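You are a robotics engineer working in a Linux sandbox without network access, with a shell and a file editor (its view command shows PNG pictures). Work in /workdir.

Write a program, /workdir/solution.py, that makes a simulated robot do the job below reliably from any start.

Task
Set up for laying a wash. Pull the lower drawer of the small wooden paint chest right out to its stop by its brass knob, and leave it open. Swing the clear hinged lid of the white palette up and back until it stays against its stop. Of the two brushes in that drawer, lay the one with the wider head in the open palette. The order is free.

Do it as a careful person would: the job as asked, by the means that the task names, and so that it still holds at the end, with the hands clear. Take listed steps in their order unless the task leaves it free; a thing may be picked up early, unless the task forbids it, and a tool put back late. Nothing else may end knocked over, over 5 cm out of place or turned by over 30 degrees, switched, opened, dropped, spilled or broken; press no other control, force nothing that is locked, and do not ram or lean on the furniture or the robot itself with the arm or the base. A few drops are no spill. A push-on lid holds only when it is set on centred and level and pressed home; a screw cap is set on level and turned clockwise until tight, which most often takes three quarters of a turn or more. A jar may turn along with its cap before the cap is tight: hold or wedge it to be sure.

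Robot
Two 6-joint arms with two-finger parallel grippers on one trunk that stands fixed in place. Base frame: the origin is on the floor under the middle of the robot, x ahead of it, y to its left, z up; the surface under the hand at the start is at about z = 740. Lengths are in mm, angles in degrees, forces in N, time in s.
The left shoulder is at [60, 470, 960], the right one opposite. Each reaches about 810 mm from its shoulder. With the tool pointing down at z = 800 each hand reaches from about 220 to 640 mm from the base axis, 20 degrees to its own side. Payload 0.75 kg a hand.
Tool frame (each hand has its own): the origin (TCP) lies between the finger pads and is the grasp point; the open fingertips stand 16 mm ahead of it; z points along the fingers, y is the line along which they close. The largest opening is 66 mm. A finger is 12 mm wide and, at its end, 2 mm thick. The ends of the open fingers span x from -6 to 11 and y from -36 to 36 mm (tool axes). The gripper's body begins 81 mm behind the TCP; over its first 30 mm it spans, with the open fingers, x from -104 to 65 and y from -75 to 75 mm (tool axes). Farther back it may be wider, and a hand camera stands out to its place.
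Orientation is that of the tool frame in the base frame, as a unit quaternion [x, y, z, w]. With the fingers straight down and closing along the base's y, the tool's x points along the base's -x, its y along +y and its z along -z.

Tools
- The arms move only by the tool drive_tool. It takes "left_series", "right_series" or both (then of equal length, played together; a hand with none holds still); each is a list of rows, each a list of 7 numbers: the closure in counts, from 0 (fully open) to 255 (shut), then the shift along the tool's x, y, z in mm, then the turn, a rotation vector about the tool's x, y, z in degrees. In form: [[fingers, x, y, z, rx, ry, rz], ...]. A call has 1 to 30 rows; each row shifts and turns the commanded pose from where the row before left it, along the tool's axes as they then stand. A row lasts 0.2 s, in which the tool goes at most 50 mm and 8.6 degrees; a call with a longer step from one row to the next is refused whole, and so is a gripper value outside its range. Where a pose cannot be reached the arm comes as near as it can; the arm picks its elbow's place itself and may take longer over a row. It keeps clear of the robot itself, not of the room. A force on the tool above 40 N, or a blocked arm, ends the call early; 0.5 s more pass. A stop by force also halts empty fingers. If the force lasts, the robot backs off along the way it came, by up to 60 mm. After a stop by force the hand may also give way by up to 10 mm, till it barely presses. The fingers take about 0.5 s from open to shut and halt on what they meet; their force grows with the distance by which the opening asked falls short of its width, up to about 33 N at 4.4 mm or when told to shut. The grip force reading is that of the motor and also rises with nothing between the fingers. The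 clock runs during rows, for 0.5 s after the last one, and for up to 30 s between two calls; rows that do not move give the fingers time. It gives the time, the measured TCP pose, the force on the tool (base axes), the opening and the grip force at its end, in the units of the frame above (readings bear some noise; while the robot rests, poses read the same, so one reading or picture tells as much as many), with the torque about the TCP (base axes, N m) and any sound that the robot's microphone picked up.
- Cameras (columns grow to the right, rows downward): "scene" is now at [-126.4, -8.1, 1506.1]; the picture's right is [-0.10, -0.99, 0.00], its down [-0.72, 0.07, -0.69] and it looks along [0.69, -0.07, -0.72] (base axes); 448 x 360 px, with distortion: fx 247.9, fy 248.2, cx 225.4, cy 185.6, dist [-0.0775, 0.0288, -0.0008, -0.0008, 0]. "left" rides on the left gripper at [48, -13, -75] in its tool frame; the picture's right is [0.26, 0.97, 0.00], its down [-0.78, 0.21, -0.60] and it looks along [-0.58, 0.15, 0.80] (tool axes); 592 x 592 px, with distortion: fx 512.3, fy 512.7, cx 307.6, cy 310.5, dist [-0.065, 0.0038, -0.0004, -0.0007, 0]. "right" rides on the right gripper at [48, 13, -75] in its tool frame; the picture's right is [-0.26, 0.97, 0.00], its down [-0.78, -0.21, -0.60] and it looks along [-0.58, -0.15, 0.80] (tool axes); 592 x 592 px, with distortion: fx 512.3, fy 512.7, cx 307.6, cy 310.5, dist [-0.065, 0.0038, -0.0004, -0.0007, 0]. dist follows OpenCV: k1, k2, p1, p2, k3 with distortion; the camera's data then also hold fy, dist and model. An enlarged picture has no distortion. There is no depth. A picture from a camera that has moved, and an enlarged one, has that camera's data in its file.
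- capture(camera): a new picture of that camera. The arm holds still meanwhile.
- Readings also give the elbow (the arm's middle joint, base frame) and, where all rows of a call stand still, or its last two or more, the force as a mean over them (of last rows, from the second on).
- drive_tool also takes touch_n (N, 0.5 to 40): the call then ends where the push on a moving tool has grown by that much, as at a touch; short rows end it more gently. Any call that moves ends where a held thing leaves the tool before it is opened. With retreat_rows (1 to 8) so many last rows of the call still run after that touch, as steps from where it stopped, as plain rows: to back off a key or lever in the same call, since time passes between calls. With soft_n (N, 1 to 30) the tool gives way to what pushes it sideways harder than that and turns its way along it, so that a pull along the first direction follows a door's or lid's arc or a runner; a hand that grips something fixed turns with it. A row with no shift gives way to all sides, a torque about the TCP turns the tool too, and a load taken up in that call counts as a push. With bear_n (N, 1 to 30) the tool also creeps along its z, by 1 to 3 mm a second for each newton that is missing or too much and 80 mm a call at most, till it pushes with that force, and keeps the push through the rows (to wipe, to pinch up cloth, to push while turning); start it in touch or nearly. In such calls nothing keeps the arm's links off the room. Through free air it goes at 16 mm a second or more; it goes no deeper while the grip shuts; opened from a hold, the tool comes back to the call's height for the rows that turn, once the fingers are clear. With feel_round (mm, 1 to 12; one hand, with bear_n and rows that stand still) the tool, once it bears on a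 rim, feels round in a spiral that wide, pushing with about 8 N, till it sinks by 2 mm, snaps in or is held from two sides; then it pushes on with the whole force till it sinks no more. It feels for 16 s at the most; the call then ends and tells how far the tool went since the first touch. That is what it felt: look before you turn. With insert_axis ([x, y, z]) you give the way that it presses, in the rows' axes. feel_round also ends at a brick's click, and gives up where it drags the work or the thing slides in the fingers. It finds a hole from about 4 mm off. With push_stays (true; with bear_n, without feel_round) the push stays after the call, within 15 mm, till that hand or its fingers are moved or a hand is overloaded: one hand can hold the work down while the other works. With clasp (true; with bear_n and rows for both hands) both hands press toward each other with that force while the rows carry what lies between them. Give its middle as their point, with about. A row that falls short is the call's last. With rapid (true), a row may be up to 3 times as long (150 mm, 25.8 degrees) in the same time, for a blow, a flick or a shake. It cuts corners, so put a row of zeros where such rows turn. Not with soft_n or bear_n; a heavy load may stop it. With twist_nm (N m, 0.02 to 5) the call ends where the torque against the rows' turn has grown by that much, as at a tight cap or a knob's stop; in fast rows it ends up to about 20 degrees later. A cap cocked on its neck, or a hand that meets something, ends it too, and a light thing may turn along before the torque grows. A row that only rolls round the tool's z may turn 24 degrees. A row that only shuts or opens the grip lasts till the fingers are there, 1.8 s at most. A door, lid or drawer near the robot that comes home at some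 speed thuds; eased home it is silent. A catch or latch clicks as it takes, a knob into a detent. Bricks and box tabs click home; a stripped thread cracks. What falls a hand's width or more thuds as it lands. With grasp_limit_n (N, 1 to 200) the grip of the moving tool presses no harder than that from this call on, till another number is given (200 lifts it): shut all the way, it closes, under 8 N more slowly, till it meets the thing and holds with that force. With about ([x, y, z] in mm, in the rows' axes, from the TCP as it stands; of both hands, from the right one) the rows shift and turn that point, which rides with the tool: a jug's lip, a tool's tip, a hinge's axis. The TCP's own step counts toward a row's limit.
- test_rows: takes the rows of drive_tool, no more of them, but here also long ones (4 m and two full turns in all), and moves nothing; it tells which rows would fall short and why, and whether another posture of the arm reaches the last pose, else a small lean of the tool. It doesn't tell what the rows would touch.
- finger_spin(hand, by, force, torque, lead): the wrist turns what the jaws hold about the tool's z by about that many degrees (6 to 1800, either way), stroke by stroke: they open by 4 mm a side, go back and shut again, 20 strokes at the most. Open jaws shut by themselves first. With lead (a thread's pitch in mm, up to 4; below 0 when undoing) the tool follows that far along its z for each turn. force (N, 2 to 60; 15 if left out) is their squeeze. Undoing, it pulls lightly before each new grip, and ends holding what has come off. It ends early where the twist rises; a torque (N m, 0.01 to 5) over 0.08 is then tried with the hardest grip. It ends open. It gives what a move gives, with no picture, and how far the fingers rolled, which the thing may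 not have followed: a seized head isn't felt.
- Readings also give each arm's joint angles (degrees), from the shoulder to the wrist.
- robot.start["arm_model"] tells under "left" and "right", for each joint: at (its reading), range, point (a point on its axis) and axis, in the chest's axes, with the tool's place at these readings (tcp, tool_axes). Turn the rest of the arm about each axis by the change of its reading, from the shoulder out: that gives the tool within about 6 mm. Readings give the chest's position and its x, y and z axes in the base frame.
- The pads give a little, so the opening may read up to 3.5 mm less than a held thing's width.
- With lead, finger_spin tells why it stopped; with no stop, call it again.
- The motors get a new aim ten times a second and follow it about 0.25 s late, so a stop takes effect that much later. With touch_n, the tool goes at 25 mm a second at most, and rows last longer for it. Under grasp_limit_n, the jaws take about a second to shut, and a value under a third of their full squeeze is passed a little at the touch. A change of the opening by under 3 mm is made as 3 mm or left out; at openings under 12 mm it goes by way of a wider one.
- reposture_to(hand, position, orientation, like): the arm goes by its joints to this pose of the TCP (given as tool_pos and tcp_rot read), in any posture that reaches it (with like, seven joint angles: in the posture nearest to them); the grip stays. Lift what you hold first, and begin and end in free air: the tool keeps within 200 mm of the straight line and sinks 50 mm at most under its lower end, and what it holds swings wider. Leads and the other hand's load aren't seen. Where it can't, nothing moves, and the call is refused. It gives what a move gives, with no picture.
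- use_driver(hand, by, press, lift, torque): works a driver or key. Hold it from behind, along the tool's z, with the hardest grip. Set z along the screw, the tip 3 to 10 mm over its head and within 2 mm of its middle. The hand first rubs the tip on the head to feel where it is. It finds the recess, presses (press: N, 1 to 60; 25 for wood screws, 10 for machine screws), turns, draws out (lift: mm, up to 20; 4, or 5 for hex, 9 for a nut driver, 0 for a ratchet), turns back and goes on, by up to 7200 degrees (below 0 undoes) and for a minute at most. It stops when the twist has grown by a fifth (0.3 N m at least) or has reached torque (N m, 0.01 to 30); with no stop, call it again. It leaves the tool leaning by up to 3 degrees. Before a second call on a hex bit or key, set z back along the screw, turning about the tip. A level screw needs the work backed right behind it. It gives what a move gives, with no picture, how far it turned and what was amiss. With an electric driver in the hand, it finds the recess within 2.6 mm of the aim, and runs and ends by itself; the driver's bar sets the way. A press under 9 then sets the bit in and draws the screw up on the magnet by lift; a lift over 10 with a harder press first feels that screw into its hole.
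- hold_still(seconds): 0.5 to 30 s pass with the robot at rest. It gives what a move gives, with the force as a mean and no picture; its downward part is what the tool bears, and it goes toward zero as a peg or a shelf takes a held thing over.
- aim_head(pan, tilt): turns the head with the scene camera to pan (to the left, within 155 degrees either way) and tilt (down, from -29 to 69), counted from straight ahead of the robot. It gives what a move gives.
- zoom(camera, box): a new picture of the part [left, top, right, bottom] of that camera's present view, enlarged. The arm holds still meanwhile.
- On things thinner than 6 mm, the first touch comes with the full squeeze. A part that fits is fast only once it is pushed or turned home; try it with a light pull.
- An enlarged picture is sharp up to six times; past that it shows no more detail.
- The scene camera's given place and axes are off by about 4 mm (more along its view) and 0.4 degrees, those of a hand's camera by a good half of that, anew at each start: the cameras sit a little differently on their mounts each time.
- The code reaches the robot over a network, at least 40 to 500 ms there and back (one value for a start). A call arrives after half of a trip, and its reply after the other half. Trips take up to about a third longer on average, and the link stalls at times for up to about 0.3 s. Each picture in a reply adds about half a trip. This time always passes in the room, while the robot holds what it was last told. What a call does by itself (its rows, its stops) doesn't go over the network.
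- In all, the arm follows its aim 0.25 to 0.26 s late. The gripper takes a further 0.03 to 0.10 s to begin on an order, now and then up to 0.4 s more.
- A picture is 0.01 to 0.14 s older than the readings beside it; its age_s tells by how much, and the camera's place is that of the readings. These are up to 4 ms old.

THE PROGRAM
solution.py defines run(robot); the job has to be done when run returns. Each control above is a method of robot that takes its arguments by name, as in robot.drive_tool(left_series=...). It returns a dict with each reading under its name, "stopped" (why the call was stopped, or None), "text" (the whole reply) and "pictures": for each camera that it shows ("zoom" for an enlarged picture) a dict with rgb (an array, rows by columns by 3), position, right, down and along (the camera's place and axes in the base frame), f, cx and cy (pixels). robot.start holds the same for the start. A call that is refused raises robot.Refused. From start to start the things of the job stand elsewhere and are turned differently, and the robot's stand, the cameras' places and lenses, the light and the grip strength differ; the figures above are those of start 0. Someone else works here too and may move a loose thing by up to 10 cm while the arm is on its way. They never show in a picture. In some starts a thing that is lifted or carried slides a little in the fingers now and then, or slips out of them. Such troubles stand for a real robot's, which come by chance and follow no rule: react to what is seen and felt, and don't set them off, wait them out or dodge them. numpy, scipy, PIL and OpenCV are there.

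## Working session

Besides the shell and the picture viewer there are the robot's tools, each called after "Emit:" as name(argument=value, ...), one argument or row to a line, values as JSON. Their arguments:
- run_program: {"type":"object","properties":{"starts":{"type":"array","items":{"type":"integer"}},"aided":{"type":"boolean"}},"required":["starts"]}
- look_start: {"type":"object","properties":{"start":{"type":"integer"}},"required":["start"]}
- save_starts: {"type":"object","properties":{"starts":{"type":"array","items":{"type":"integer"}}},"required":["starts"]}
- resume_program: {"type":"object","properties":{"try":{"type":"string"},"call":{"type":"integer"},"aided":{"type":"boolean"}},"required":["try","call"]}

Start 0 reads:
clock: 0.0
left_tool_pos: [396.5, 469.5, 1088.5]
left_tcp_rot: [-0.001, 1.0, 0.001, -0.005]
left_contact_force: [0.5, 0.6, -0.4]
left_torque: [0.01, 0.07, 0.04]
left_gripper_width: 66.0
left_grasp_force: 0.0
left_joint angles: [0.1, -3.8, 0.0, 89.0, -0.1, 95.5, 0.2]
left_elbow: [100.0, 470.1, 1262.9]
right_tool_pos: [375.6, -300.8, 1093.5]
right_tcp_rot: [0.0, 1.0, -0.003, -0.004]
right_contact_force: [-0.4, -0.1, -0.5]
right_torque: [0.01, -0.02, -0.02]
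right_gripper_width: 66.0
right_grasp_force: 0.0
right_joint angles: [28.2, 0.5, 0.0, 83.0, 0.0, 97.1, 28.1]
right_elbow: [115.0, -441.0, 1259.0]
chest position: [-0.0, 0.0, 959.9]
chest axes: [[1.0, -0.0004, 0.0], [0.0004, 1.0, 0.0], [0.0, 0.0, 1.0]]
head pan, tilt: [-5.7, 46.4]
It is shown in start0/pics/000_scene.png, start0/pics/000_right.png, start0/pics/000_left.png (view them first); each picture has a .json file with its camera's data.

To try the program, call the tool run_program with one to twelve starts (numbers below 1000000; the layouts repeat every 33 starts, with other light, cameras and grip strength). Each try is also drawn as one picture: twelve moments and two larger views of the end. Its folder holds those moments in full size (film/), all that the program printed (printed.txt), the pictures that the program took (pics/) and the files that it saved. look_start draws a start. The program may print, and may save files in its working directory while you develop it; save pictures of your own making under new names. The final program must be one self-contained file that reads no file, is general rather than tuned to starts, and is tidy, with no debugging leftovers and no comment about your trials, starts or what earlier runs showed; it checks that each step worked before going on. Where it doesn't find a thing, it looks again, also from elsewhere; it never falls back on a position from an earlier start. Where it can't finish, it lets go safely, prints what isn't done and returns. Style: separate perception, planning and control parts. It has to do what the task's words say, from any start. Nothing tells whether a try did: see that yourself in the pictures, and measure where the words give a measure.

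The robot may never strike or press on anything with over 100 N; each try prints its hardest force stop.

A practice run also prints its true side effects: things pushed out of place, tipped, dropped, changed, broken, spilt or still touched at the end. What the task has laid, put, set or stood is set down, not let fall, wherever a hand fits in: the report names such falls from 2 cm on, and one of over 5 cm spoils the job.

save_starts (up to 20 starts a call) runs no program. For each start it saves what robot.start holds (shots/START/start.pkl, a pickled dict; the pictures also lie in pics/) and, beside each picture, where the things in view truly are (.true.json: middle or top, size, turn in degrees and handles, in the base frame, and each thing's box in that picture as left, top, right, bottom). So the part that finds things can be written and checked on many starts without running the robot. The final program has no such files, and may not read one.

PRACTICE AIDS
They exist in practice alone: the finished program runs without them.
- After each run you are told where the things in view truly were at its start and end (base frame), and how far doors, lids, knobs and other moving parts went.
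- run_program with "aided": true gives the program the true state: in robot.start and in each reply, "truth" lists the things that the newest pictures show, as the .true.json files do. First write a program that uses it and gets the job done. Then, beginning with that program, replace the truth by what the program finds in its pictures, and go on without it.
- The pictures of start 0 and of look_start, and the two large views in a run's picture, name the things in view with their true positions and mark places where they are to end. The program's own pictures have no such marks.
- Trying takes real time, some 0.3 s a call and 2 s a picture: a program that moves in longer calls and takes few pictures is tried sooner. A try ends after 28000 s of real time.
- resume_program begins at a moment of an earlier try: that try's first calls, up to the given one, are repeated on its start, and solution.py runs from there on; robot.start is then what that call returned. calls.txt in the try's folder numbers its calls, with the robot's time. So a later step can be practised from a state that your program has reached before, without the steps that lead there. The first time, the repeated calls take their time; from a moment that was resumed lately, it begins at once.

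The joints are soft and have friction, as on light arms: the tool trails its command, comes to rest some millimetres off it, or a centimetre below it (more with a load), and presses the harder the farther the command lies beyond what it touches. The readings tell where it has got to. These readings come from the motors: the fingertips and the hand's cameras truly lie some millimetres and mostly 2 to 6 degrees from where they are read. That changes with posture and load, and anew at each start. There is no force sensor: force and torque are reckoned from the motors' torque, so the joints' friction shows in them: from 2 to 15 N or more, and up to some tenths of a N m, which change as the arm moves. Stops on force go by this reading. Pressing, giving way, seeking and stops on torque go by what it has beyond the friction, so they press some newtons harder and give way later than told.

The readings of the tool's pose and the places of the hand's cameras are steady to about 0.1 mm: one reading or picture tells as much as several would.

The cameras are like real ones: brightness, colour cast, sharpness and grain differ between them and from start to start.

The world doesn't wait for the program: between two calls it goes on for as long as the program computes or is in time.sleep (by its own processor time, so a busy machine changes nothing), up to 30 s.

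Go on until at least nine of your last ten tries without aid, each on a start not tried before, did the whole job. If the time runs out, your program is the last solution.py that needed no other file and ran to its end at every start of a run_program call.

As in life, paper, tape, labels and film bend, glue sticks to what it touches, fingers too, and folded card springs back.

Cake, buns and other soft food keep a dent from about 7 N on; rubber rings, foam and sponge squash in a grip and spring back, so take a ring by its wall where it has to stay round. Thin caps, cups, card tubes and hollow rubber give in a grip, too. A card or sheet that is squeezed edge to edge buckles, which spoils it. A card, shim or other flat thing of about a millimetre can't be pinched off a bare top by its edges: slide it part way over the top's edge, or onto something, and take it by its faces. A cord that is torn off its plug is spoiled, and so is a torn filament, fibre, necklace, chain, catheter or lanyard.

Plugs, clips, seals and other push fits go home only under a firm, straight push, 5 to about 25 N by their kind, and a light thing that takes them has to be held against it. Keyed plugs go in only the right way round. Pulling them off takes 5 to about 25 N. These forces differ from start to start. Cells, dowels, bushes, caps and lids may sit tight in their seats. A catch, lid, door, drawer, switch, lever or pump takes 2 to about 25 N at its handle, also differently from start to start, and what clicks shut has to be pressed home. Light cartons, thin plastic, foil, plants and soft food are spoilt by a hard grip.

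```bash
cd /workdir; ls -laR . | head -50; cat start0/pics/*.json; nproc; python3 -V; pip list 2>/dev/null
```

```text
.:
total 16
drwxr-xr-x  4 agent agent 4096 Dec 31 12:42 .
drwxr-xr-x 22 root  root  4096 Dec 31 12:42 ..
drwxr-xr-x  2 agent agent 4096 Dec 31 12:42 pics
drwxr-xr-x  3 agent agent 4096 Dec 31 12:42 start0

./pics:
total 8
drwxr-xr-x 2 agent agent 4096 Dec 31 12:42 .
drwxr-xr-x 4 agent agent 4096 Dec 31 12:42 ..

./start0:
total 12
drwxr-xr-x 3 agent agent 4096 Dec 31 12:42 .
drwxr-xr-x 4 agent agent 4096 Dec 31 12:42 ..
drwxr-xr-x 2 agent agent 4096 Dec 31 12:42 pics

./start0/pics:
total 984
drwxr-xr-x 2 agent agent   4096 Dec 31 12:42 .
drwxr-xr-x 3 agent agent   4096 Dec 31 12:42 ..
-rw-r--r-- 1 agent agent    274 Jan  1  1970 000_left.json
-rw-r--r-- 1 agent agent 336493 Jan  1  1970 000_left.png
-rw-r--r-- 1 agent agent    274 Jan  1  1970 000_right.json
-rw-r--r-- 1 agent agent 433551 Jan  1  1970 000_right.png
-rw-r--r-- 1 agent agent    276 Jan  1  1970 000_scene.json
-rw-r--r-- 1 agent agent 211252 Jan  1  1970 000_scene.png
{"position": [349.2, 456.0, 1164.8], "right": [-0.258, 0.9662, 0.0028], "down": [0.7803, 0.2068, 0.5903], "along": [0.5698, 0.1545, -0.8072], "f": 512.3, "cx": 307.6, "cy": 310.5, "fy": 512.7, "dist": [-0.065, 0.0038, -0.0004, -0.0007, 0], "model": "radial", "age_s": 0.036}{"position": [328.3, -286.9, 1169.2], "right": [0.255, 0.9669, -0.0077], "down": [0.78, -0.201, 0.5927], "along": [0.5715, -0.1572, -0.8053], "f": 512.3, "cx": 307.6, "cy": 310.5, "fy": 512.7, "dist": [-0.065, 0.0038, -0.0004, -0.0007, 0], "model": "radial", "age_s": 0.021}{"position": [-126.4, -8.1, 1506.1], "right": [-0.0999, -0.995, 0.0], "down": [-0.7209, 0.0724, -0.6893], "along": [0.6858, -0.0689, -0.7245], "f": 247.9, "cx": 225.4, "cy": 185.6, "fy":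 248.2, "dist": [-0.0775, 0.0288, -0.0008, -0.0008, 0], "model": "radial", "age_s": 0.025}2
Python 3.13.15
```

View /workdir/start0/pics/000_scene.png

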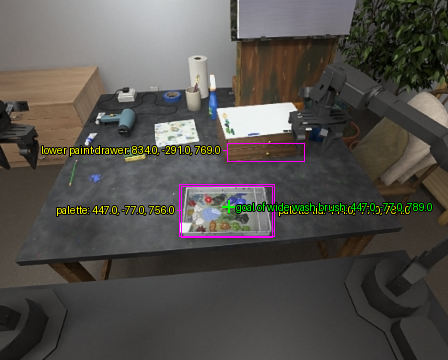

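View /workdir/start0/pics/000_right.png

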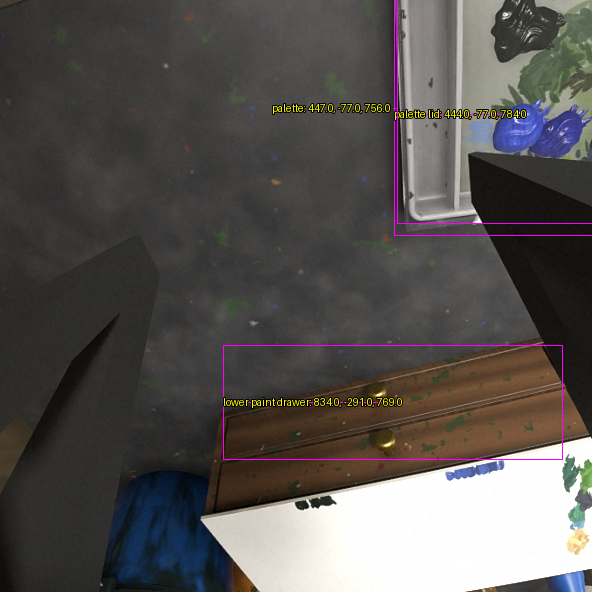

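View /workdir/start0/pics/000_left.png

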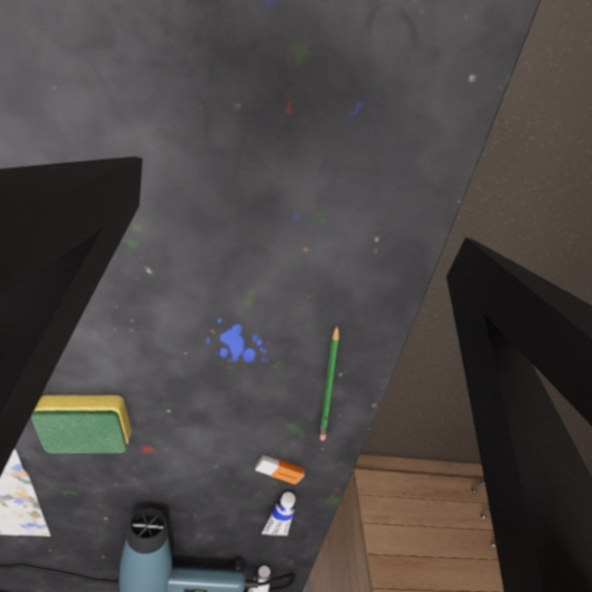

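Emit:
save_starts(
  starts=[0,1,2,3,4,5,6,7,8,9,10,11,12,13,14,15,16,17,18,19],
)

```text
shots/0: start.pkl, pics/000_scene.true.json, pics/000_right.true.json, pics/000_left.true.json
shots/1: start.pkl, pics/000_scene.true.json, pics/000_right.true.json, pics/000_left.true.json
shots/2: start.pkl, pics/000_scene.true.json, pics/000_right.true.json, pics/000_left.true.json
shots/3: start.pkl, pics/000_scene.true.json, pics/000_right.true.json, pics/000_left.true.json
shots/4: start.pkl, pics/000_scene.true.json, pics/000_right.true.json, pics/000_left.true.json
shots/5: start.pkl, pics/000_scene.true.json, pics/000_right.true.json, pics/000_left.true.json
shots/6: start.pkl, pics/000_scene.true.json, pics/000_right.true.json, pics/000_left.true.json
shots/7: start.pkl, pics/000_scene.true.json, pics/000_right.true.json, pics/000_left.true.json
shots/8: start.pkl, pics/000_scene.true.json, pics/000_right.true.json, pics/000_left.true.json
shots/9: start.pkl, pics/000_scene.true.json, pics/000_right.true.json, pics/000_left.true.json
shots/10: start.pkl, pics/000_scene.true.json, pics/000_right.true.json, pics/000_left.true.json
shots/11: start.pkl, pics/000_scene.true.json, pics/000_right.true.json, pics/000_left.true.json
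shots/12: start.pkl, pics/000_scene.true.json, pics/000_right.true.json, pics/000_left.true.json
shots/13: start.pkl, pics/000_scene.true.json, pics/000_right.true.json, pics/000_left.true.json
shots/14: start.pkl, pics/000_scene.true.json, pics/000_right.true.json, pics/000_left.true.json
shots/15: start.pkl, pics/000_scene.true.json, pics/000_right.true.json, pics/000_left.true.json
shots/16: start.pkl, pics/000_scene.true.json, pics/000_right.true.json, pics/000_left.true.json
shots/17: start.pkl, pics/000_scene.true.json, pics/000_right.true.json, pics/000_left.true.json
shots/18: start.pkl, pics/000_scene.true.json, pics/000_right.true.json, pics/000_left.true.json
shots/19: start.pkl, pics/000_scene.true.json, pics/000_right.true.json, pics/000_left.true.json
```

```bash
cd /workdir; ls -R shots | head -40; cat shots/0/pics/*.true.json; python3 -c "
import numpy, scipy, cv2, PIL; print(numpy.__version__, scipy.__version__, cv2.__version__, PIL.__version__)"; python3 -c "import matplotlib; print(matplotlib.__version__)"; free -g
```

```text
shots:
0
1
10
11
12
13
14
15
16
17
18
19
2
3
4
5
6
7
8
9

shots/0:
pics
start.pkl

shots/0/pics:
000_left.json
000_left.png
000_left.true.json
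000_right.json
000_right.png
000_right.true.json
000_scene.json
000_scene.png
000_scene.true.json

shots/1:
pics
start.pkl
{"time_s": 0.0, "things": [{"name": "lower paint drawer", "centre": [834.0, -291.0, 769.0], "handles": [[727.0, -300.0, 781.0]], "moves": "slides", "axis": [-1.0, -0.08, 0.0], "now": 0.0, "shut_open": [0.0, 155.0]}, {"name": "palette lid", "centre": [444.0, -77.0, 784.0], "handles": [[326.0, -67.0, 780.0]], "moves": "turns", "axis": [0.08, 1.0, 0.0], "pivot": [560.0, -86.0, 753.0], "now": -0.0, "shut_open": [0.0, 109.0]}, {"name": "palette", "centre": [447.0, -77.0, 756.0], "size": [214.0, 312.0, 33.0], "yaw": 175.0, "tilt": 0, "foot_top_z": [740.0, 773.0]}]}{"time_s": 0.0, "things": [{"name": "lower paint drawer", "centre": [834.0, -291.0, 769.0], "handles": [[727.0, -300.0, 781.0]], "moves": "slides", "axis": [-1.0, -0.08, 0.0], "now": 0.0, "shut_open": [0.0, 155.0], "box": [223, 345, 562, 459]}, {"name": "palette lid", "centre": [444.0, -77.0, 784.0], "handles": [[326.0, -67.0, 780.0]], "moves": "turns", "axis": [0.08, 1.0, 0.0], "pivot": [560.0, -86.0, 753.0], "now": -0.0, "shut_open": [0.0, 109.0], "box": [394, -8, 626, 235]}, {"name": "palette", "centre": [447.0, -77.0, 756.0], "size": [214.0, 312.0, 33.0], "yaw": 175.0, "tilt": 0, "foot_top_z": [740.0, 773.0], "box": [397, -8, 626, 223]}]}{"time_s": 0.0, "things": [{"name": "lower paint drawer", "centre": [834.0, -291.0, 769.0], "handles": [[727.0, -300.0, 781.0]], "moves": "slides", "axis": [-1.0, -0.08, 0.0], "now": 0.0, "shut_open": [0.0, 155.0], "box": [227, 143, 304, 161]}, {"name": "palette lid", "centre": [444.0, -77.0, 784.0], "handles": [[326.0, -67.0, 780.0]], "moves": "turns", "axis": [0.08, 1.0, 0.0], "pivot": [560.0, -86.0, 753.0], "now": -0.0, "shut_open": [0.0, 109.0], "box": [179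, 184, 274, 236]}, {"name": "palette", "centre": [447.0, -77.0, 756.0], "size": [214.0, 312.0, 33.0], "yaw": 175.0, "tilt": 0, "foot_top_z": [740.0, 773.0], "box": [181, 186, 272, 237]}]}2.3.5 1.16.1 4.12.0 12.3.0
               total        used        free      shared  buff/cache   available
Mem:               3           0           3           0           0           3
Swap:              0           0           0Traceback (most recent call last):
  File "<string>", line 1, in <module>
    import matplotlib; print(matplotlib.__version__)
    ^^^^^^^^^^^^^^^^^
ModuleNotFoundError: No module named 'matplotlib'
```

Emit:
save_starts(
  starts=[20,21,22,23,24,25,26,27,28,29,30,31,32],
)

```text
shots/20: start.pkl, pics/000_scene.true.json, pics/000_right.true.json, pics/000_left.true.json
shots/21: start.pkl, pics/000_scene.true.json, pics/000_right.true.json, pics/000_left.true.json
shots/22: start.pkl, pics/000_scene.true.json, pics/000_right.true.json, pics/000_left.true.json
shots/23: start.pkl, pics/000_scene.true.json, pics/000_right.true.json, pics/000_left.true.json
shots/24: start.pkl, pics/000_scene.true.json, pics/000_right.true.json, pics/000_left.true.json
shots/25: start.pkl, pics/000_scene.true.json, pics/000_right.true.json, pics/000_left.true.json
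shots/26: start.pkl, pics/000_scene.true.json, pics/000_right.true.json, pics/000_left.true.json
shots/27: start.pkl, pics/000_scene.true.json, pics/000_right.true.json, pics/000_left.true.json
shots/28: start.pkl, pics/000_scene.true.json, pics/000_right.true.json, pics/000_left.true.json
shots/29: start.pkl, pics/000_scene.true.json, pics/000_right.true.json, pics/000_left.true.json
shots/30: start.pkl, pics/000_scene.true.json, pics/000_right.true.json, pics/000_left.true.json
shots/31: start.pkl, pics/000_scene.true.json, pics/000_right.true.json, pics/000_left.true.json
shots/32: start.pkl, pics/000_scene.true.json, pics/000_right.true.json, pics/000_left.true.json
```

```bash
cd /workdir; cat > summ.py <<'E'
import json,pickle,numpy as np,glob,sys
for s in sorted(int(p.split('/')[1]) for p in glob.glob('shots/*')):
    st=pickle.load(open(f'shots/{s}/start.pkl','rb'))
    t=json.load(open(f'shots/{s}/pics/000_scene.true.json'))['things']
    d={x['name']:x for x in t}
    dr=d.get('lower paint drawer');l=d.get('palette lid');p=d.get('palette')
    print(s,'knob',dr['handles'][0],'ang %.0f'%np.degrees(np.arctan2(-dr['axis'][1],-dr['axis'][0])),dr['shut_open'][1],'| pal',p['centre'],p['size'],p['yaw'],p['foot_top_z'],'lid h',l['handles'][0],'piv',l['pivot'],l['shut_open'][1],[k for k in d if k not in('lower paint drawer','palette lid','palette')])
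E
python3 summ.py; python3 -c "
import pickle
st=pickle.load(open('shots/0/start.pkl','rb'))
for k,v in st.items():
    if k=='pictures':
        for c,p in v.items(): print(c,{a:(b if a!='rgb' else b.shape) for a,b in p.items()})
    else: print(k,repr(v))
"
```

```text
0 knob [727.0, -300.0, 781.0] ang 5 155.0 | pal [447.0, -77.0, 756.0] [214.0, 312.0, 33.0] 175.0 [740.0, 773.0] lid h [326.0, -67.0, 780.0] piv [560.0, -86.0, 753.0] 109.0 []
1 knob [627.0, -299.0, 781.0] ang 5 155.0 | pal [419.0, 103.0, 756.0] [214.0, 312.0, 33.0] -55.0 [740.0, 773.0] lid h [488.0, 3.0, 780.0] piv [355.0, 196.0, 753.0] 109.0 []
2 knob [677.0, -250.0, 781.0] ang 5 155.0 | pal [389.0, 111.0, 756.0] [214.0, 312.0, 33.0] -172.0 [740.0, 773.0] lid h [269.0, 93.0, 780.0] piv [501.0, 127.0, 753.0] 109.0 []
3 knob [627.0, -250.0, 781.0] ang 5 155.0 | pal [392.0, 180.0, 756.0] [214.0, 312.0, 33.0] -113.0 [740.0, 773.0] lid h [344.0, 69.0, 780.0] piv [437.0, 284.0, 753.0] 109.0 []
4 knob [677.0, -300.0, 781.0] ang 5 155.0 | pal [339.0, 19.0, 756.0] [214.0, 312.0, 33.0] -178.0 [740.0, 773.0] lid h [218.0, 15.0, 780.0] piv [452.0, 22.0, 753.0] 109.0 []
5 knob [577.0, -250.0, 781.0] ang 5 155.0 | pal [396.0, 215.0, 756.0] [214.0, 312.0, 33.0] -65.0 [740.0, 773.0] lid h [448.0, 105.0, 780.0] piv [348.0, 317.0, 753.0] 109.0 []
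6 knob [726.0, 303.0, 781.0] ang 49 155.0 | pal [291.0, 366.0, 756.0] [214.0, 312.0, 33.0] 107.0 [740.0, 773.0] lid h [256.0, 481.0, 780.0] piv [324.0, 257.0, 753.0] 109.0 []
7 knob [677.0, -200.0, 781.0] ang 5 155.0 | pal [405.0, 181.0, 756.0] [214.0, 312.0, 33.0] 90.0 [740.0, 773.0] lid h [406.0, 302.0, 780.0] piv [404.0, 68.0, 753.0] 109.0 []
8 knob [627.0, -200.0, 781.0] ang 5 155.0 | pal [465.0, -11.0, 756.0] [214.0, 312.0, 33.0] -174.0 [740.0, 773.0] lid h [345.0, -24.0, 780.0] piv [577.0, 1.0, 753.0] 109.0 []
9 knob [627.0, -249.0, 781.0] ang 5 155.0 | pal [405.0, 29.0, 756.0] [214.0, 312.0, 33.0] 107.0 [740.0, 773.0] lid h [370.0, 145.0, 780.0] piv [437.0, -79.0, 753.0] 109.0 []
10 knob [727.0, -249.0, 781.0] ang 5 155.0 | pal [450.0, -7.0, 756.0] [214.0, 312.0, 33.0] -70.0 [740.0, 773.0] lid h [492.0, -120.0, 780.0] piv [411.0, 99.0, 753.0] 109.0 []
11 knob [727.0, -250.0, 781.0] ang 5 155.0 | pal [508.0, 201.0, 756.0] [214.0, 312.0, 33.0] -87.0 [740.0, 773.0] lid h [515.0, 80.0, 780.0] piv [502.0, 314.0, 753.0] 109.0 []
12 knob [627.0, -299.0, 781.0] ang 5 155.0 | pal [397.0, 143.0, 756.0] [214.0, 312.0, 33.0] -161.0 [740.0, 773.0] lid h [283.0, 104.0, 780.0] piv [504.0, 180.0, 753.0] 109.0 []
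13 knob [627.0, -200.0, 781.0] ang 5 155.0 | pal [387.0, 103.0, 756.0] [214.0, 312.0, 33.0] 32.0 [740.0, 773.0] lid h [490.0, 166.0, 780.0] piv [291.0, 44.0, 753.0] 109.0 []
14 knob [627.0, -300.0, 781.0] ang 5 155.0 | pal [414.0, 99.0, 756.0] [214.0, 312.0, 33.0] 28.0 [740.0, 773.0] lid h [521.0, 155.0, 780.0] piv [314.0, 47.0, 753.0] 109.0 []
15 knob [677.0, -200.0, 781.0] ang 5 155.0 | pal [416.0, 220.0, 756.0] [214.0, 312.0, 33.0] -128.0 [740.0, 773.0] lid h [342.0, 124.0, 780.0] piv [485.0, 309.0, 753.0] 109.0 []
16 knob [677.0, -250.0, 781.0] ang 5 155.0 | pal [404.0, 32.0, 756.0] [214.0, 312.0, 33.0] -110.0 [740.0, 773.0] lid h [363.0, -82.0, 780.0] piv [443.0, 138.0, 753.0] 109.0 []
17 knob [677.0, -350.0, 781.0] ang 5 155.0 | pal [380.0, 44.0, 756.0] [214.0, 312.0, 33.0] -93.0 [740.0, 773.0] lid h [373.0, -77.0, 780.0] piv [387.0, 157.0, 753.0] 109.0 []
18 knob [627.0, -300.0, 781.0] ang 5 155.0 | pal [471.0, 76.0, 756.0] [214.0, 312.0, 33.0] -173.0 [740.0, 773.0] lid h [351.0, 61.0, 780.0] piv [583.0, 89.0, 753.0] 109.0 []
19 knob [677.0, -299.0, 781.0] ang 5 155.0 | pal [458.0, 18.0, 756.0] [214.0, 312.0, 33.0] 28.0 [740.0, 773.0] lid h [564.0, 76.0, 780.0] piv [359.0, -36.0, 753.0] 109.0 []
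20 knob [727.0, -250.0, 781.0] ang 5 155.0 | pal [448.0, 180.0, 756.0] [214.0, 312.0, 33.0] -2.0 [740.0, 773.0] lid h [569.0, 175.0, 780.0] piv [335.0, 184.0, 753.0] 109.0 []
21 knob [627.0, -250.0, 781.0] ang 5 155.0 | pal [371.0, -26.0, 756.0] [214.0, 312.0, 33.0] 12.0 [740.0, 773.0] lid h [489.0, -1.0, 780.0] piv [260.0, -50.0, 753.0] 109.0 []
22 knob [677.0, -200.0, 781.0] ang 5 155.0 | pal [396.0, 18.0, 756.0] [214.0, 312.0, 33.0] -141.0 [740.0, 773.0] lid h [302.0, -58.0, 780.0] piv [484.0, 88.0, 753.0] 109.0 []
23 knob [627.0, -249.0, 781.0] ang 5 155.0 | pal [414.0, -7.0, 756.0] [214.0, 312.0, 33.0] -11.0 [740.0, 773.0] lid h [533.0, -30.0, 780.0] piv [303.0, 14.0, 753.0] 109.0 ['test board', 'upper paint drawer']
24 knob [677.0, -250.0, 781.0] ang 5 155.0 | pal [407.0, 151.0, 756.0] [214.0, 312.0, 33.0] -106.0 [740.0, 773.0] lid h [373.0, 35.0, 780.0] piv [439.0, 259.0, 753.0] 109.0 []
25 knob [677.0, -200.0, 781.0] ang 5 155.0 | pal [429.0, 17.0, 756.0] [214.0, 312.0, 33.0] 27.0 [740.0, 773.0] lid h [537.0, 71.0, 780.0] piv [328.0, -34.0, 753.0] 109.0 []
26 knob [677.0, -250.0, 781.0] ang 5 155.0 | pal [391.0, -35.0, 756.0] [214.0, 312.0, 33.0] -90.0 [740.0, 773.0] lid h [391.0, -156.0, 780.0] piv [391.0, 78.0, 753.0] 109.0 []
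27 knob [627.0, -250.0, 781.0] ang 5 155.0 | pal [403.0, 207.0, 756.0] [214.0, 312.0, 33.0] -142.0 [740.0, 773.0] lid h [307.0, 133.0, 780.0] piv [493.0, 276.0, 753.0] 109.0 []
28 knob [677.0, -200.0, 781.0] ang 5 155.0 | pal [410.0, 170.0, 756.0] [214.0, 312.0, 33.0] 174.0 [740.0, 773.0] lid h [290.0, 182.0, 780.0] piv [523.0, 159.0, 753.0] 109.0 []
29 knob [677.0, -250.0, 781.0] ang 5 155.0 | pal [475.0, 156.0, 756.0] [214.0, 312.0, 33.0] -65.0 [740.0, 773.0] lid h [527.0, 46.0, 780.0] piv [427.0, 258.0, 753.0] 109.0 []
30 knob [677.0, -249.0, 781.0] ang 5 155.0 | pal [408.0, 72.0, 756.0] [214.0, 312.0, 33.0] 3.0 [740.0, 773.0] lid h [529.0, 78.0, 780.0] piv [295.0, 66.0, 753.0] 109.0 []
31 knob [727.0, -250.0, 781.0] ang 5 155.0 | pal [555.0, 159.0, 756.0] [214.0, 312.0, 33.0] -62.0 [740.0, 773.0] lid h [612.0, 52.0, 780.0] piv [502.0, 259.0, 753.0] 109.0 []
32 knob [677.0, -200.0, 781.0] ang 5 155.0 | pal [444.0, 138.0, 756.0] [214.0, 312.0, 33.0] 83.0 [740.0, 773.0] lid h [459.0, 258.0, 780.0] piv [430.0, 26.0, 753.0] 109.0 []
stopped None
text 'clock: 0.0\nleft_tool_pos: [396.5, 469.5, 1088.5]\nleft_tcp_rot: [-0.001, 1.0, 0.001, -0.005]\nleft_contact_force: [0.5, 0.6, -0.4]\nleft_torque: [0.01, 0.07, 0.04]\nleft_gripper_width: 66.0\nleft_grasp_force: 0.0\nleft_joint angles: [0.1, -3.8, 0.0, 89.0, -0.1, 95.5, 0.2]\nleft_elbow: [100.0, 470.1, 1262.9]\nright_tool_pos: [375.6, -300.8, 1093.5]\nright_tcp_rot: [0.0, 1.0, -0.003, -0.004]\nright_contact_force: [-0.4, -0.1, -0.5]\nright_torque: [0.01, -0.02, -0.02]\nright_gripper_width: 66.0\nright_grasp_force: 0.0\nright_joint angles: [28.2, 0.5, 0.0, 83.0, 0.0, 97.1, 28.1]\nright_elbow: [115.0, -441.0, 1259.0]\nchest position: [-0.0, 0.0, 959.9]\nchest axes: [[1.0, -0.0004, 0.0], [0.0004, 1.0, 0.0], [0.0, 0.0, 1.0]]\nhead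 pan, tilt: [-5.7, 46.4]'
clock 0.0
left_tool_pos [396.5, 469.5, 1088.5]
left_tcp_rot [-0.001, 1.0, 0.001, -0.005]
left_contact_force [0.5, 0.6, -0.4]
left_torque [0.01, 0.07, 0.04]
left_gripper_width 66.0
left_grasp_force 0.0
left_joint angles [0.1, -3.8, 0.0, 89.0, -0.1, 95.5, 0.2]
left_elbow [100.0, 470.1, 1262.9]
right_tool_pos [375.6, -300.8, 1093.5]
right_tcp_rot [0.0, 1.0, -0.003, -0.004]
right_contact_force [-0.4, -0.1, -0.5]
right_torque [0.01, -0.02, -0.02]
right_gripper_width 66.0
right_grasp_force 0.0
right_joint angles [28.2, 0.5, 0.0, 83.0, 0.0, 97.1, 28.1]
right_elbow [115.0, -441.0, 1259.0]
chest position [-0.0, 0.0, 959.9]
chest axes [[1.0, -0.0004, 0.0], [0.0004, 1.0, 0.0], [0.0, 0.0, 1.0]]
head pan, tilt [-5.7, 46.4]
scene {'position': array([-126.4,   -8.1, 1506.1]), 'right': array([-0.0999, -0.995 ,  0.    ]), 'down': array([-0.7209,  0.0724, -0.6893]), 'along': array([ 0.6858, -0.0689, -0.7245]), 'f': 247.9, 'cx': 225.4, 'cy': 185.6, 'fy': 248.2, 'dist': array([-0.0775,  0.0288, -0.0008, -0.0008,  0.    ]), 'model': 'radial', 'age_s': 0.025, 'rgb': (360, 448, 3)}
right {'position': array([ 328.3, -286.9, 1169.2]), 'right': array([ 0.255 ,  0.9669, -0.0077]), 'down': array([ 0.78  , -0.201 ,  0.5927]), 'along': array([ 0.5715, -0.1572, -0.8053]), 'f': 512.3, 'cx': 307.6, 'cy': 310.5, 'fy': 512.7, 'dist': array([-0.065 ,  0.0038, -0.0004, -0.0007,  0.    ]), 'model': 'radial', 'age_s': 0.021, 'rgb': (592, 592, 3)}
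left {'position': array([ 349.2,  456. , 1164.8]), 'right': array([-0.258 ,  0.9662,  0.0028]), 'down': array([0.7803, 0.2068, 0.5903]), 'along': array([ 0.5698,  0.1545, -0.8072]), 'f': 512.3, 'cx': 307.6, 'cy': 310.5, 'fy': 512.7, 'dist': array([-0.065 ,  0.0038, -0.0004, -0.0007,  0.    ]), 'model': 'radial', 'age_s': 0.036, 'rgb': (592, 592, 3)}
arm_model {'left': {'at': [0.12, -3.78, 0.0, 88.97, -0.07, 95.47, 0.16], 'range': [[-175.0, 175.0], [-104.0, 70.0], [0.0, 0.0], [2.0, 178.0], [-175.0, 175.0], [-105.0, 126.0], [-175.0, 175.0]], 'point': [[60.0, 470.0, -48.1], [60.0, 470.0, 0.0], [60.0, 470.0, 0.0], [99.6, 469.9, 303.3], [298.9, 469.5, 320.1], [398.6, 469.3, 328.5], [397.4, 469.4, 223.7]], 'axis': [[0.0, 0.0, -1.0], [0.0021, 1.0, 0.0], [0.0, 0.0, 0.0], [0.0021, 1.0, 0.0], [-0.9965, 0.002, -0.084], [0.002, 1.0, 0.0012], [0.0114, -0.0012, 0.9999]], 'slides': [False, False, False, False, False, False, False], 'tcp': [396.4, 469.5, 128.7], 'tool_axes': [[-0.9999, -0.0016, 0.0106], [-0.0016, 1.0, 0.0012], [-0.0106, 0.0012, -0.9999]]}, 'right': {'at': [28.22, 0.52, 0.0, 83.01, -0.02, 97.1, 28.15], 'range': [[-175.0, 175.0], [-104.0, 70.0], [0.0, 0.0], [2.0, 178.0], [-175.0, 175.0], [-105.0, 126.0], [-175.0, 175.0]], 'point': [[60.0, -470.0, -48.0], [60.0, -470.0, 0.0], [60.0, -470.0, 0.0], [114.9, -440.5, 299.4], [290.0, -346.6, 322.0], [377.5, -299.6, 333.2], [376.5, -300.2, 228.5]], 'axis': [[0.0, 0.0, 1.0], [-0.4729, 0.8811, 0.0], [0.0, 0.0, 0.0], [-0.4729, 0.8811, 0.0], [0.8755, 0.4699, 0.1126], [-0.4728, 0.8811, -0.0004], [-0.0096, -0.0057, -0.9999]], 'slides': [False, False, False, False, False, False, False], 'tcp': [375.7, -300.7, 133.5], 'tool_axes': [[-1.0, -0.0004, 0.0088], [-0.0004, 1.0, -0.0056], [-0.0088, -0.0057, -0.9999]]}}
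```

```bash
cd /workdir; mkdir -p v; cat > mont.py <<'E'
import sys,cv2,numpy as np
def mont(files,out,cols=3,scale=1.0,labels=None):
    ims=[cv2.imread(f) if isinstance(f,str) else f for f in files]
    ims=[cv2.resize(i,None,fx=scale,fy=scale,interpolation=cv2.INTER_AREA if scale<1 else cv2.INTER_CUBIC) for i in ims]
    h=max(i.shape[0] for i in ims);w=max(i.shape[1] for i in ims)
    rows=(len(ims)+cols-1)//cols
    M=np.zeros((rows*h,cols*w,3),np.uint8)
    for k,i in enumerate(ims):
        r,c=divmod(k,cols);M[r*h:r*h+i.shape[0],c*w:c*w+i.shape[1]]=i
        lab=labels[k] if labels else (files[k][-34:] if isinstance(files[k],str) else str(k))
        cv2.putText(M,lab,(c*w+4,r*h+14),cv2.FONT_HERSHEY_SIMPLEX,0.45,(0,255,255),1)
    cv2.imwrite(out,M)
if __name__=='__main__':
    mont(sys.argv[4:],sys.argv[1],int(sys.argv[2]),float(sys.argv[3]))
E
python3 mont.py v/a.png 4 1 $(for i in 1 2 3 4 5 6 7 8 9 10 11 12; do echo shots/$i/pics/000_scene.png; done)
python3 mont.py v/b.png 4 1 $(for i in 13 14 17 19 20 21 23 25 26 30 31 32; do echo shots/$i/pics/000_scene.png; done); cat shots/23/pics/000_scene.true.json
```

```text
{"time_s": 0.0, "things": [{"name": "lower paint drawer", "centre": [735.0, -240.0, 769.0], "handles": [[627.0, -249.0, 781.0]], "moves": "slides", "axis": [-1.0, -0.08, 0.0], "now": 0.0, "shut_open": [0.0, 155.0], "box": [253, 119, 334, 130]}, {"name": "palette lid", "centre": [417.0, -8.0, 784.0], "handles": [[533.0, -30.0, 780.0]], "moves": "turns", "axis": [-0.19, -0.98, 0.0], "pivot": [303.0, 14.0, 753.0], "now": -0.0, "shut_open": [0.0, 109.0], "box": [191, 132, 282, 193]}, {"name": "palette", "centre": [414.0, -7.0, 756.0], "size": [214.0, 312.0, 33.0], "yaw": -11.0, "tilt": 0, "foot_top_z": [740.0, 773.0], "box": [194, 135, 279, 196]}, {"name":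 "test board", "centre": [755.0, -237.0, 890.0], "size": [245.0, 385.0, 4.0], "yaw": -175.0, "tilt": 0, "foot_top_z": [888.0, 892.0], "box": [251, 72, 345, 109]}, {"name": "upper paint drawer", "centre": [735.0, -240.0, 835.0], "handles": [[627.0, -249.0, 847.0]], "moves": "slides", "axis": [-1.0, -0.08, 0.0], "now": 0.0, "shut_open": [0.0, 155.0], "box": [255, 107, 341, 120]}]}
```

View /workdir/v/a.png

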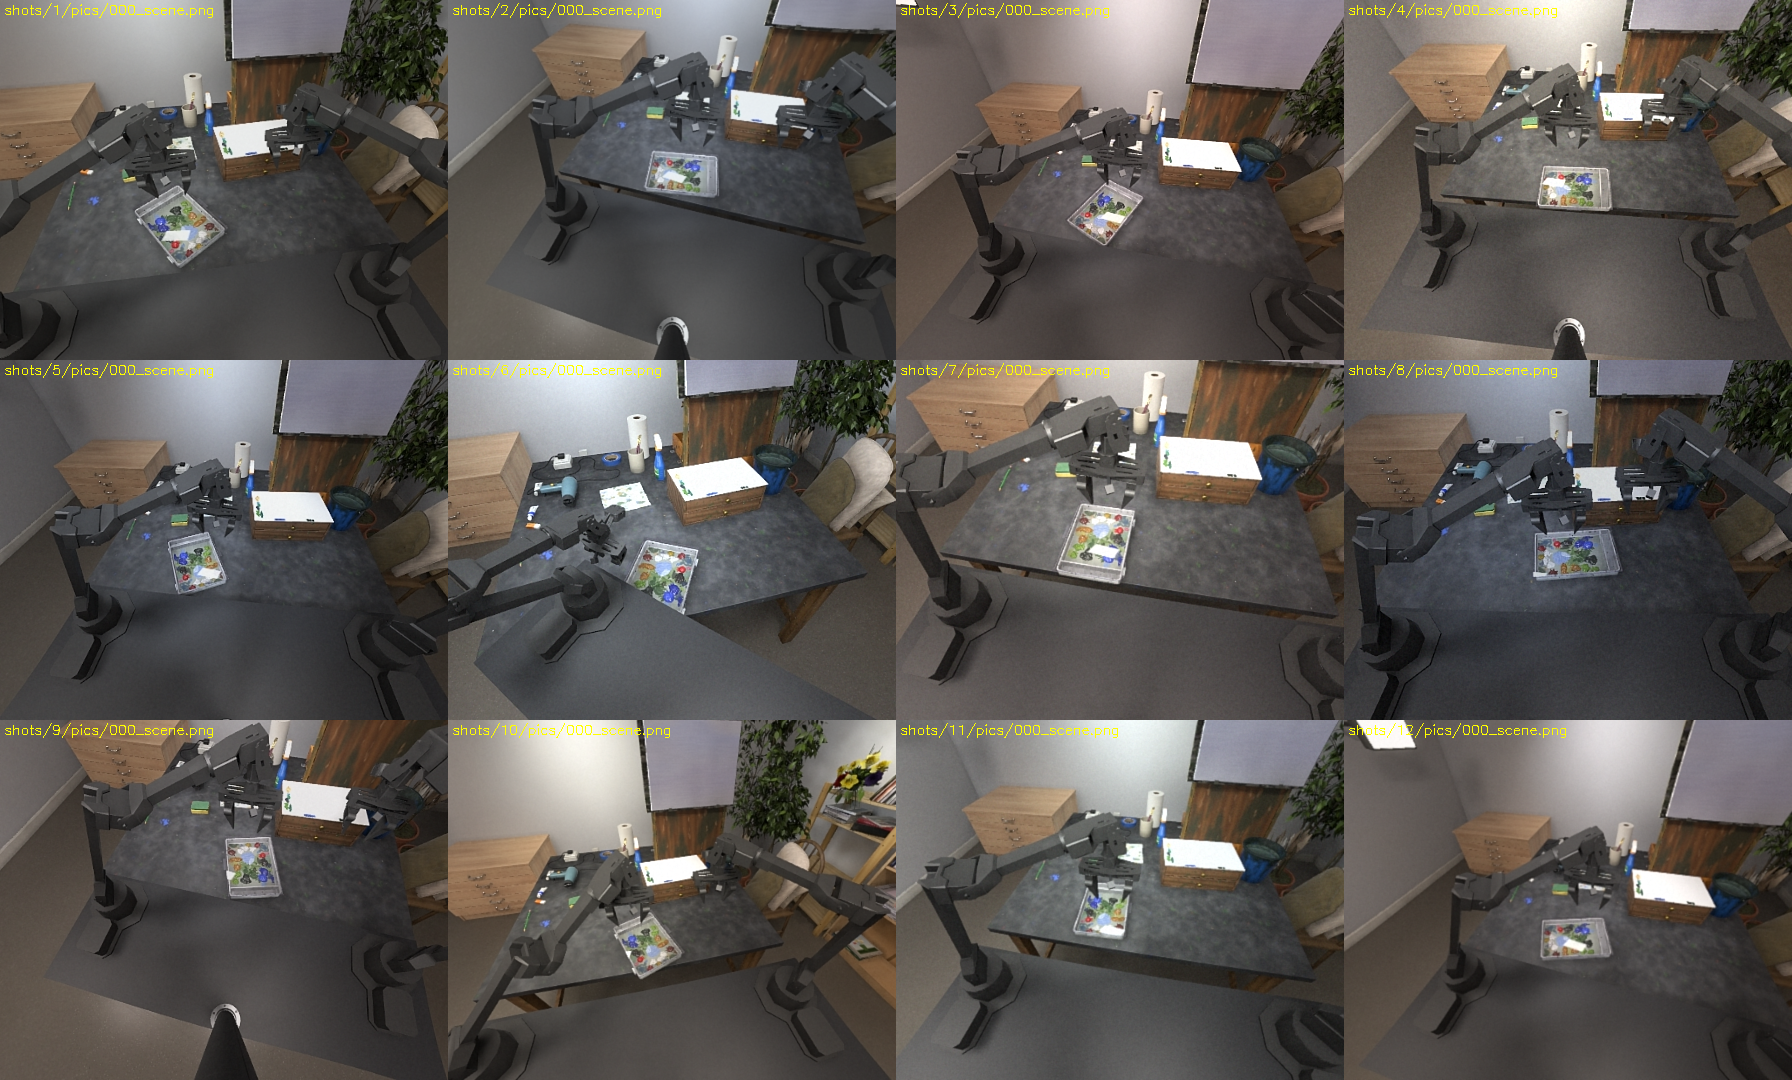

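View /workdir/v/b.png

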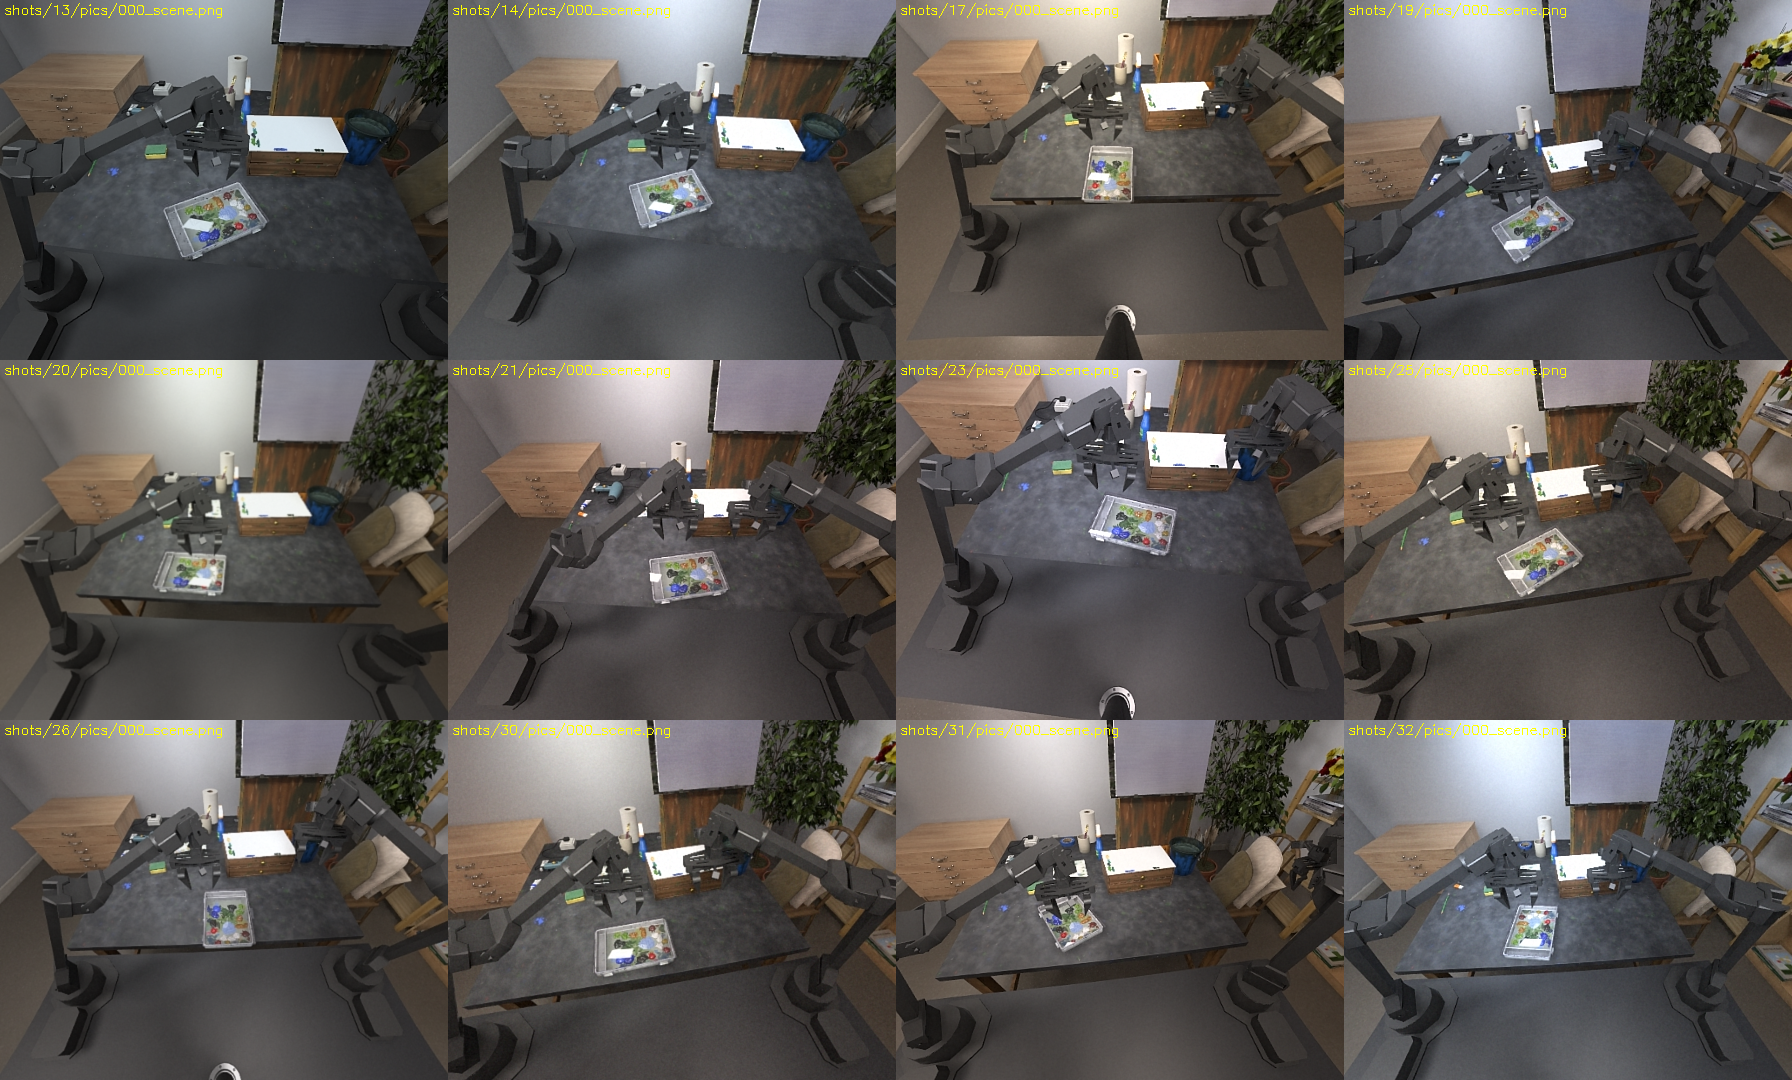

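```bash
cd /workdir; python3 - <<'E'
import pickle,numpy as np
for s in range(33):
    st=pickle.load(open(f'shots/{s}/start.pkl','rb'))
    p=st['pictures']
    print(s,p['scene']['position'],p['scene']['f'],st['head pan, tilt'],st['left_tool_pos'],st['right_tool_pos'],p['left']['f'],p['right']['f'],st['chest position'],p['left']['rgb'].shape)
E
python3 mont.py v/a.png 3 1 $(for i in 1 2 4 13 20 26; do echo shots/$i/pics/000_left.png; done)
```

```text
0 [-126.4   -8.1 1506.1] 247.9 [-5.7, 46.4] [396.5, 469.5, 1088.5] [375.6, -300.8, 1093.5] 512.3 512.3 [-0.0, 0.0, 959.9] (592, 592, 3)
1 [-126.6  -12.1 1506.3] 233.2 [-8.6, 46.2] [278.3, 83.5, 1092.6] [333.7, -252.9, 1093.4] 512.3 512.3 [0.1, -0.1, 960.0] (592, 592, 3)
2 [-139.5   18.  1491.3] 195.2 [14.9, 57.7] [281.4, 71.4, 1092.4] [292.2, -200.4, 1123.3] 512.3 512.3 [0.0, 0.0, 959.7] (592, 592, 3)
3 [-127.9   16.1 1505.7] 190.9 [11.5, 46.8] [273.8, 97.1, 1093.1] [316.1, -730.1, 1078.4] 512.3 512.3 [0.0, -0.1, 959.9] (592, 592, 3)
4 [-136.3    5.8 1492.4] 189.4 [4.6, 56.7] [286.2, 51.0, 1091.1] [347.1, -234.2, 1093.7] 512.3 512.3 [-0.1, 0.0, 960.0] (592, 592, 3)
5 [-129.2    8.9 1501.8] 190.9 [6.5, 49.5] [276.6, 87.7, 1092.0] [327.4, -718.5, 1081.8] 512.3 512.3 [-0.0, 0.0, 960.0] (592, 592, 3)
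6 [-141.8   34.7 1505.2] 254.2 [31.7, 47.0] [187.1, 469.8, 913.3] [187.7, -470.1, 914.4] 512.3 512.3 [-2.0, -4.7, 960.0] (592, 592, 3)
7 [-134.3   12.9 1495.9] 254.7 [10.0, 54.0] [269.7, 107.1, 1093.3] [340.7, -703.6, 1081.8] 512.3 512.3 [-0.0, 0.1, 960.1] (592, 592, 3)
8 [-128.6    1.6 1502. ] 240.5 [1.2, 49.4] [287.2, 44.9, 1091.2] [311.0, -169.9, 1127.4] 512.3 512.3 [0.1, -0.0, 960.0] (592, 592, 3)
9 [-147.5   14.4 1482.8] 193.8 [13.6, 65.0] [284.4, 59.7, 1091.7] [341.6, -241.7, 1093.7] 512.3 512.3 [-0.1, 0.0, 960.0] (592, 592, 3)
10 [-124.6  -17.5 1511.9] 190.9 [-12.0, 42.4] [289.8, 20.6, 1091.0] [329.9, -257.5, 1094.1] 512.3 512.3 [0.0, -0.0, 960.0] (592, 592, 3)
11 [-128.5   14.4 1504.3] 210.4 [10.3, 47.7] [269.3, 108.8, 1093.1] [323.7, -722.7, 1081.4] 512.3 512.3 [0.0, -0.0, 959.9] (592, 592, 3)
12 [-127.5   21.7 1508.5] 188.0 [15.3, 44.8] [281.7, 71.1, 1117.2] [233.5, -675.2, 1121.6] 512.3 512.3 [0.0, 0.0, 960.2] (592, 592, 3)
13 [-127.3    8.3 1504.8] 249.4 [5.9, 47.4] [278.9, 80.5, 1092.9] [315.3, -731.7, 1084.8] 512.3 512.3 [-0.1, 0.1, 960.1] (592, 592, 3)
14 [-130.5   10.8 1500.2] 210.6 [8.0, 50.7] [282.8, 65.2, 1092.5] [289.2, -752.4, 1091.7] 512.3 512.3 [0.0, -0.1, 960.2] (592, 592, 3)
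15 [-128.    19.8 1506.8] 247.5 [14.0, 45.9] [305.2, 180.7, 1093.6] [339.6, -704.5, 1078.4] 512.3 512.3 [0.1, -0.1, 960.1] (592, 592, 3)
16 [-1.2850e+02  5.0000e-01  1.5023e+03] 234.2 [0.4, 49.2] [286.1, 49.3, 1092.5] [362.5, -262.9, 1093.4] 512.3 512.3 [-0.1, 0.1, 960.1] (592, 592, 3)
17 [-1.3750e+02 -7.0000e-01  1.4908e+03] 187.2 [-0.7, 58.1] [286.5, 49.2, 1091.7] [341.8, -328.5, 1094.6] 512.3 512.3 [0.0, 0.0, 960.0] (592, 592, 3)
18 [-124.9  -16.3 1511. ] 206.9 [-11.3, 43.0] [286.9, 43.7, 1091.1] [279.5, -217.7, 1146.0] 512.3 512.3 [0.3, 0.0, 959.9] (592, 592, 3)
19 [-124.3  -18.2 1512.8] 200.0 [-12.4, 41.8] [286.9, 47.4, 1091.6] [337.4, -247.5, 1093.3] 512.3 512.3 [0.1, -0.0, 960.0] (592, 592, 3)
20 [-124.8    2.7 1508.3] 195.2 [1.9, 45.0] [277.9, 81.6, 1092.9] [253.2, -655.9, 1112.7] 512.3 512.3 [0.1, 0.1, 960.0] (592, 592, 3)
21 [-127.2    4.2 1504.3] 198.0 [2.9, 47.7] [289.9, 23.0, 1091.2] [298.3, -190.7, 1093.8] 512.3 512.3 [-0.0, 0.1, 959.9] (592, 592, 3)
22 [-1.2580e+02 -1.4000e+00  1.5066e+03] 232.2 [-1.0, 46.1] [278.9, 81.8, 1092.8] [313.3, -165.0, 1113.2] 512.3 512.3 [0.0, -0.0, 959.9] (592, 592, 3)
23 [-138.8    6.5 1489.9] 219.4 [5.4, 58.9] [282.6, 66.0, 1092.1] [380.6, -289.7, 1093.4] 512.3 512.3 [0.1, -0.0, 959.9] (592, 592, 3)
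24 [-136.3   17.5 1494.7] 249.2 [13.9, 54.9] [279.9, 76.7, 1092.6] [307.9, -737.9, 1083.2] 512.3 512.3 [0.1, -0.2, 960.2] (592, 592, 3)
25 [-130.2  -12.8 1501.3] 208.1 [-9.5, 49.9] [275.1, 93.1, 1092.3] [290.8, -202.7, 1143.8] 512.3 512.3 [0.1, -0.0, 959.9] (592, 592, 3)
26 [-130.7   -3.3 1499.1] 186.9 [-2.5, 51.5] [286.1, 46.8, 1091.4] [310.1, -281.3, 1156.7] 512.3 512.3 [-0.1, 0.1, 960.0] (592, 592, 3)
27 [-135.7   18.7 1495.8] 213.3 [14.7, 54.1] [268.4, 111.0, 1092.4] [327.2, -718.7, 1079.1] 512.3 512.3 [0.0, 0.0, 960.0] (592, 592, 3)
28 [-128.1    2.6 1502.8] 233.1 [1.8, 48.8] [310.9, 170.1, 1093.2] [314.3, -163.6, 1093.2] 512.3 512.3 [0.0, 0.0, 960.0] (592, 592, 3)
29 [-123.4   -2.5 1510.9] 194.3 [-1.7, 43.1] [280.2, 75.3, 1092.5] [311.2, -735.1, 1099.9] 512.3 512.3 [0.1, -0.1, 960.0] (592, 592, 3)
30 [-126.4  -15.1 1507.8] 209.9 [-10.6, 45.3] [285.5, 52.1, 1091.9] [298.2, -191.1, 1130.3] 512.3 512.3 [0.2, -0.1, 960.1] (592, 592, 3)
31 [-125.5  -10.8 1508.2] 197.6 [-7.6, 45.0] [279.3, 79.7, 1092.1] [314.1, -732.0, 1081.4] 512.3 512.3 [0.0, -0.1, 960.1] (592, 592, 3)
32 [-125.5   -5.5 1507.3] 185.0 [-3.9, 45.6] [268.9, 110.7, 1119.8] [312.6, -166.4, 1093.6] 512.3 512.3 [-0.1, -0.3, 960.1] (592, 592, 3)
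```

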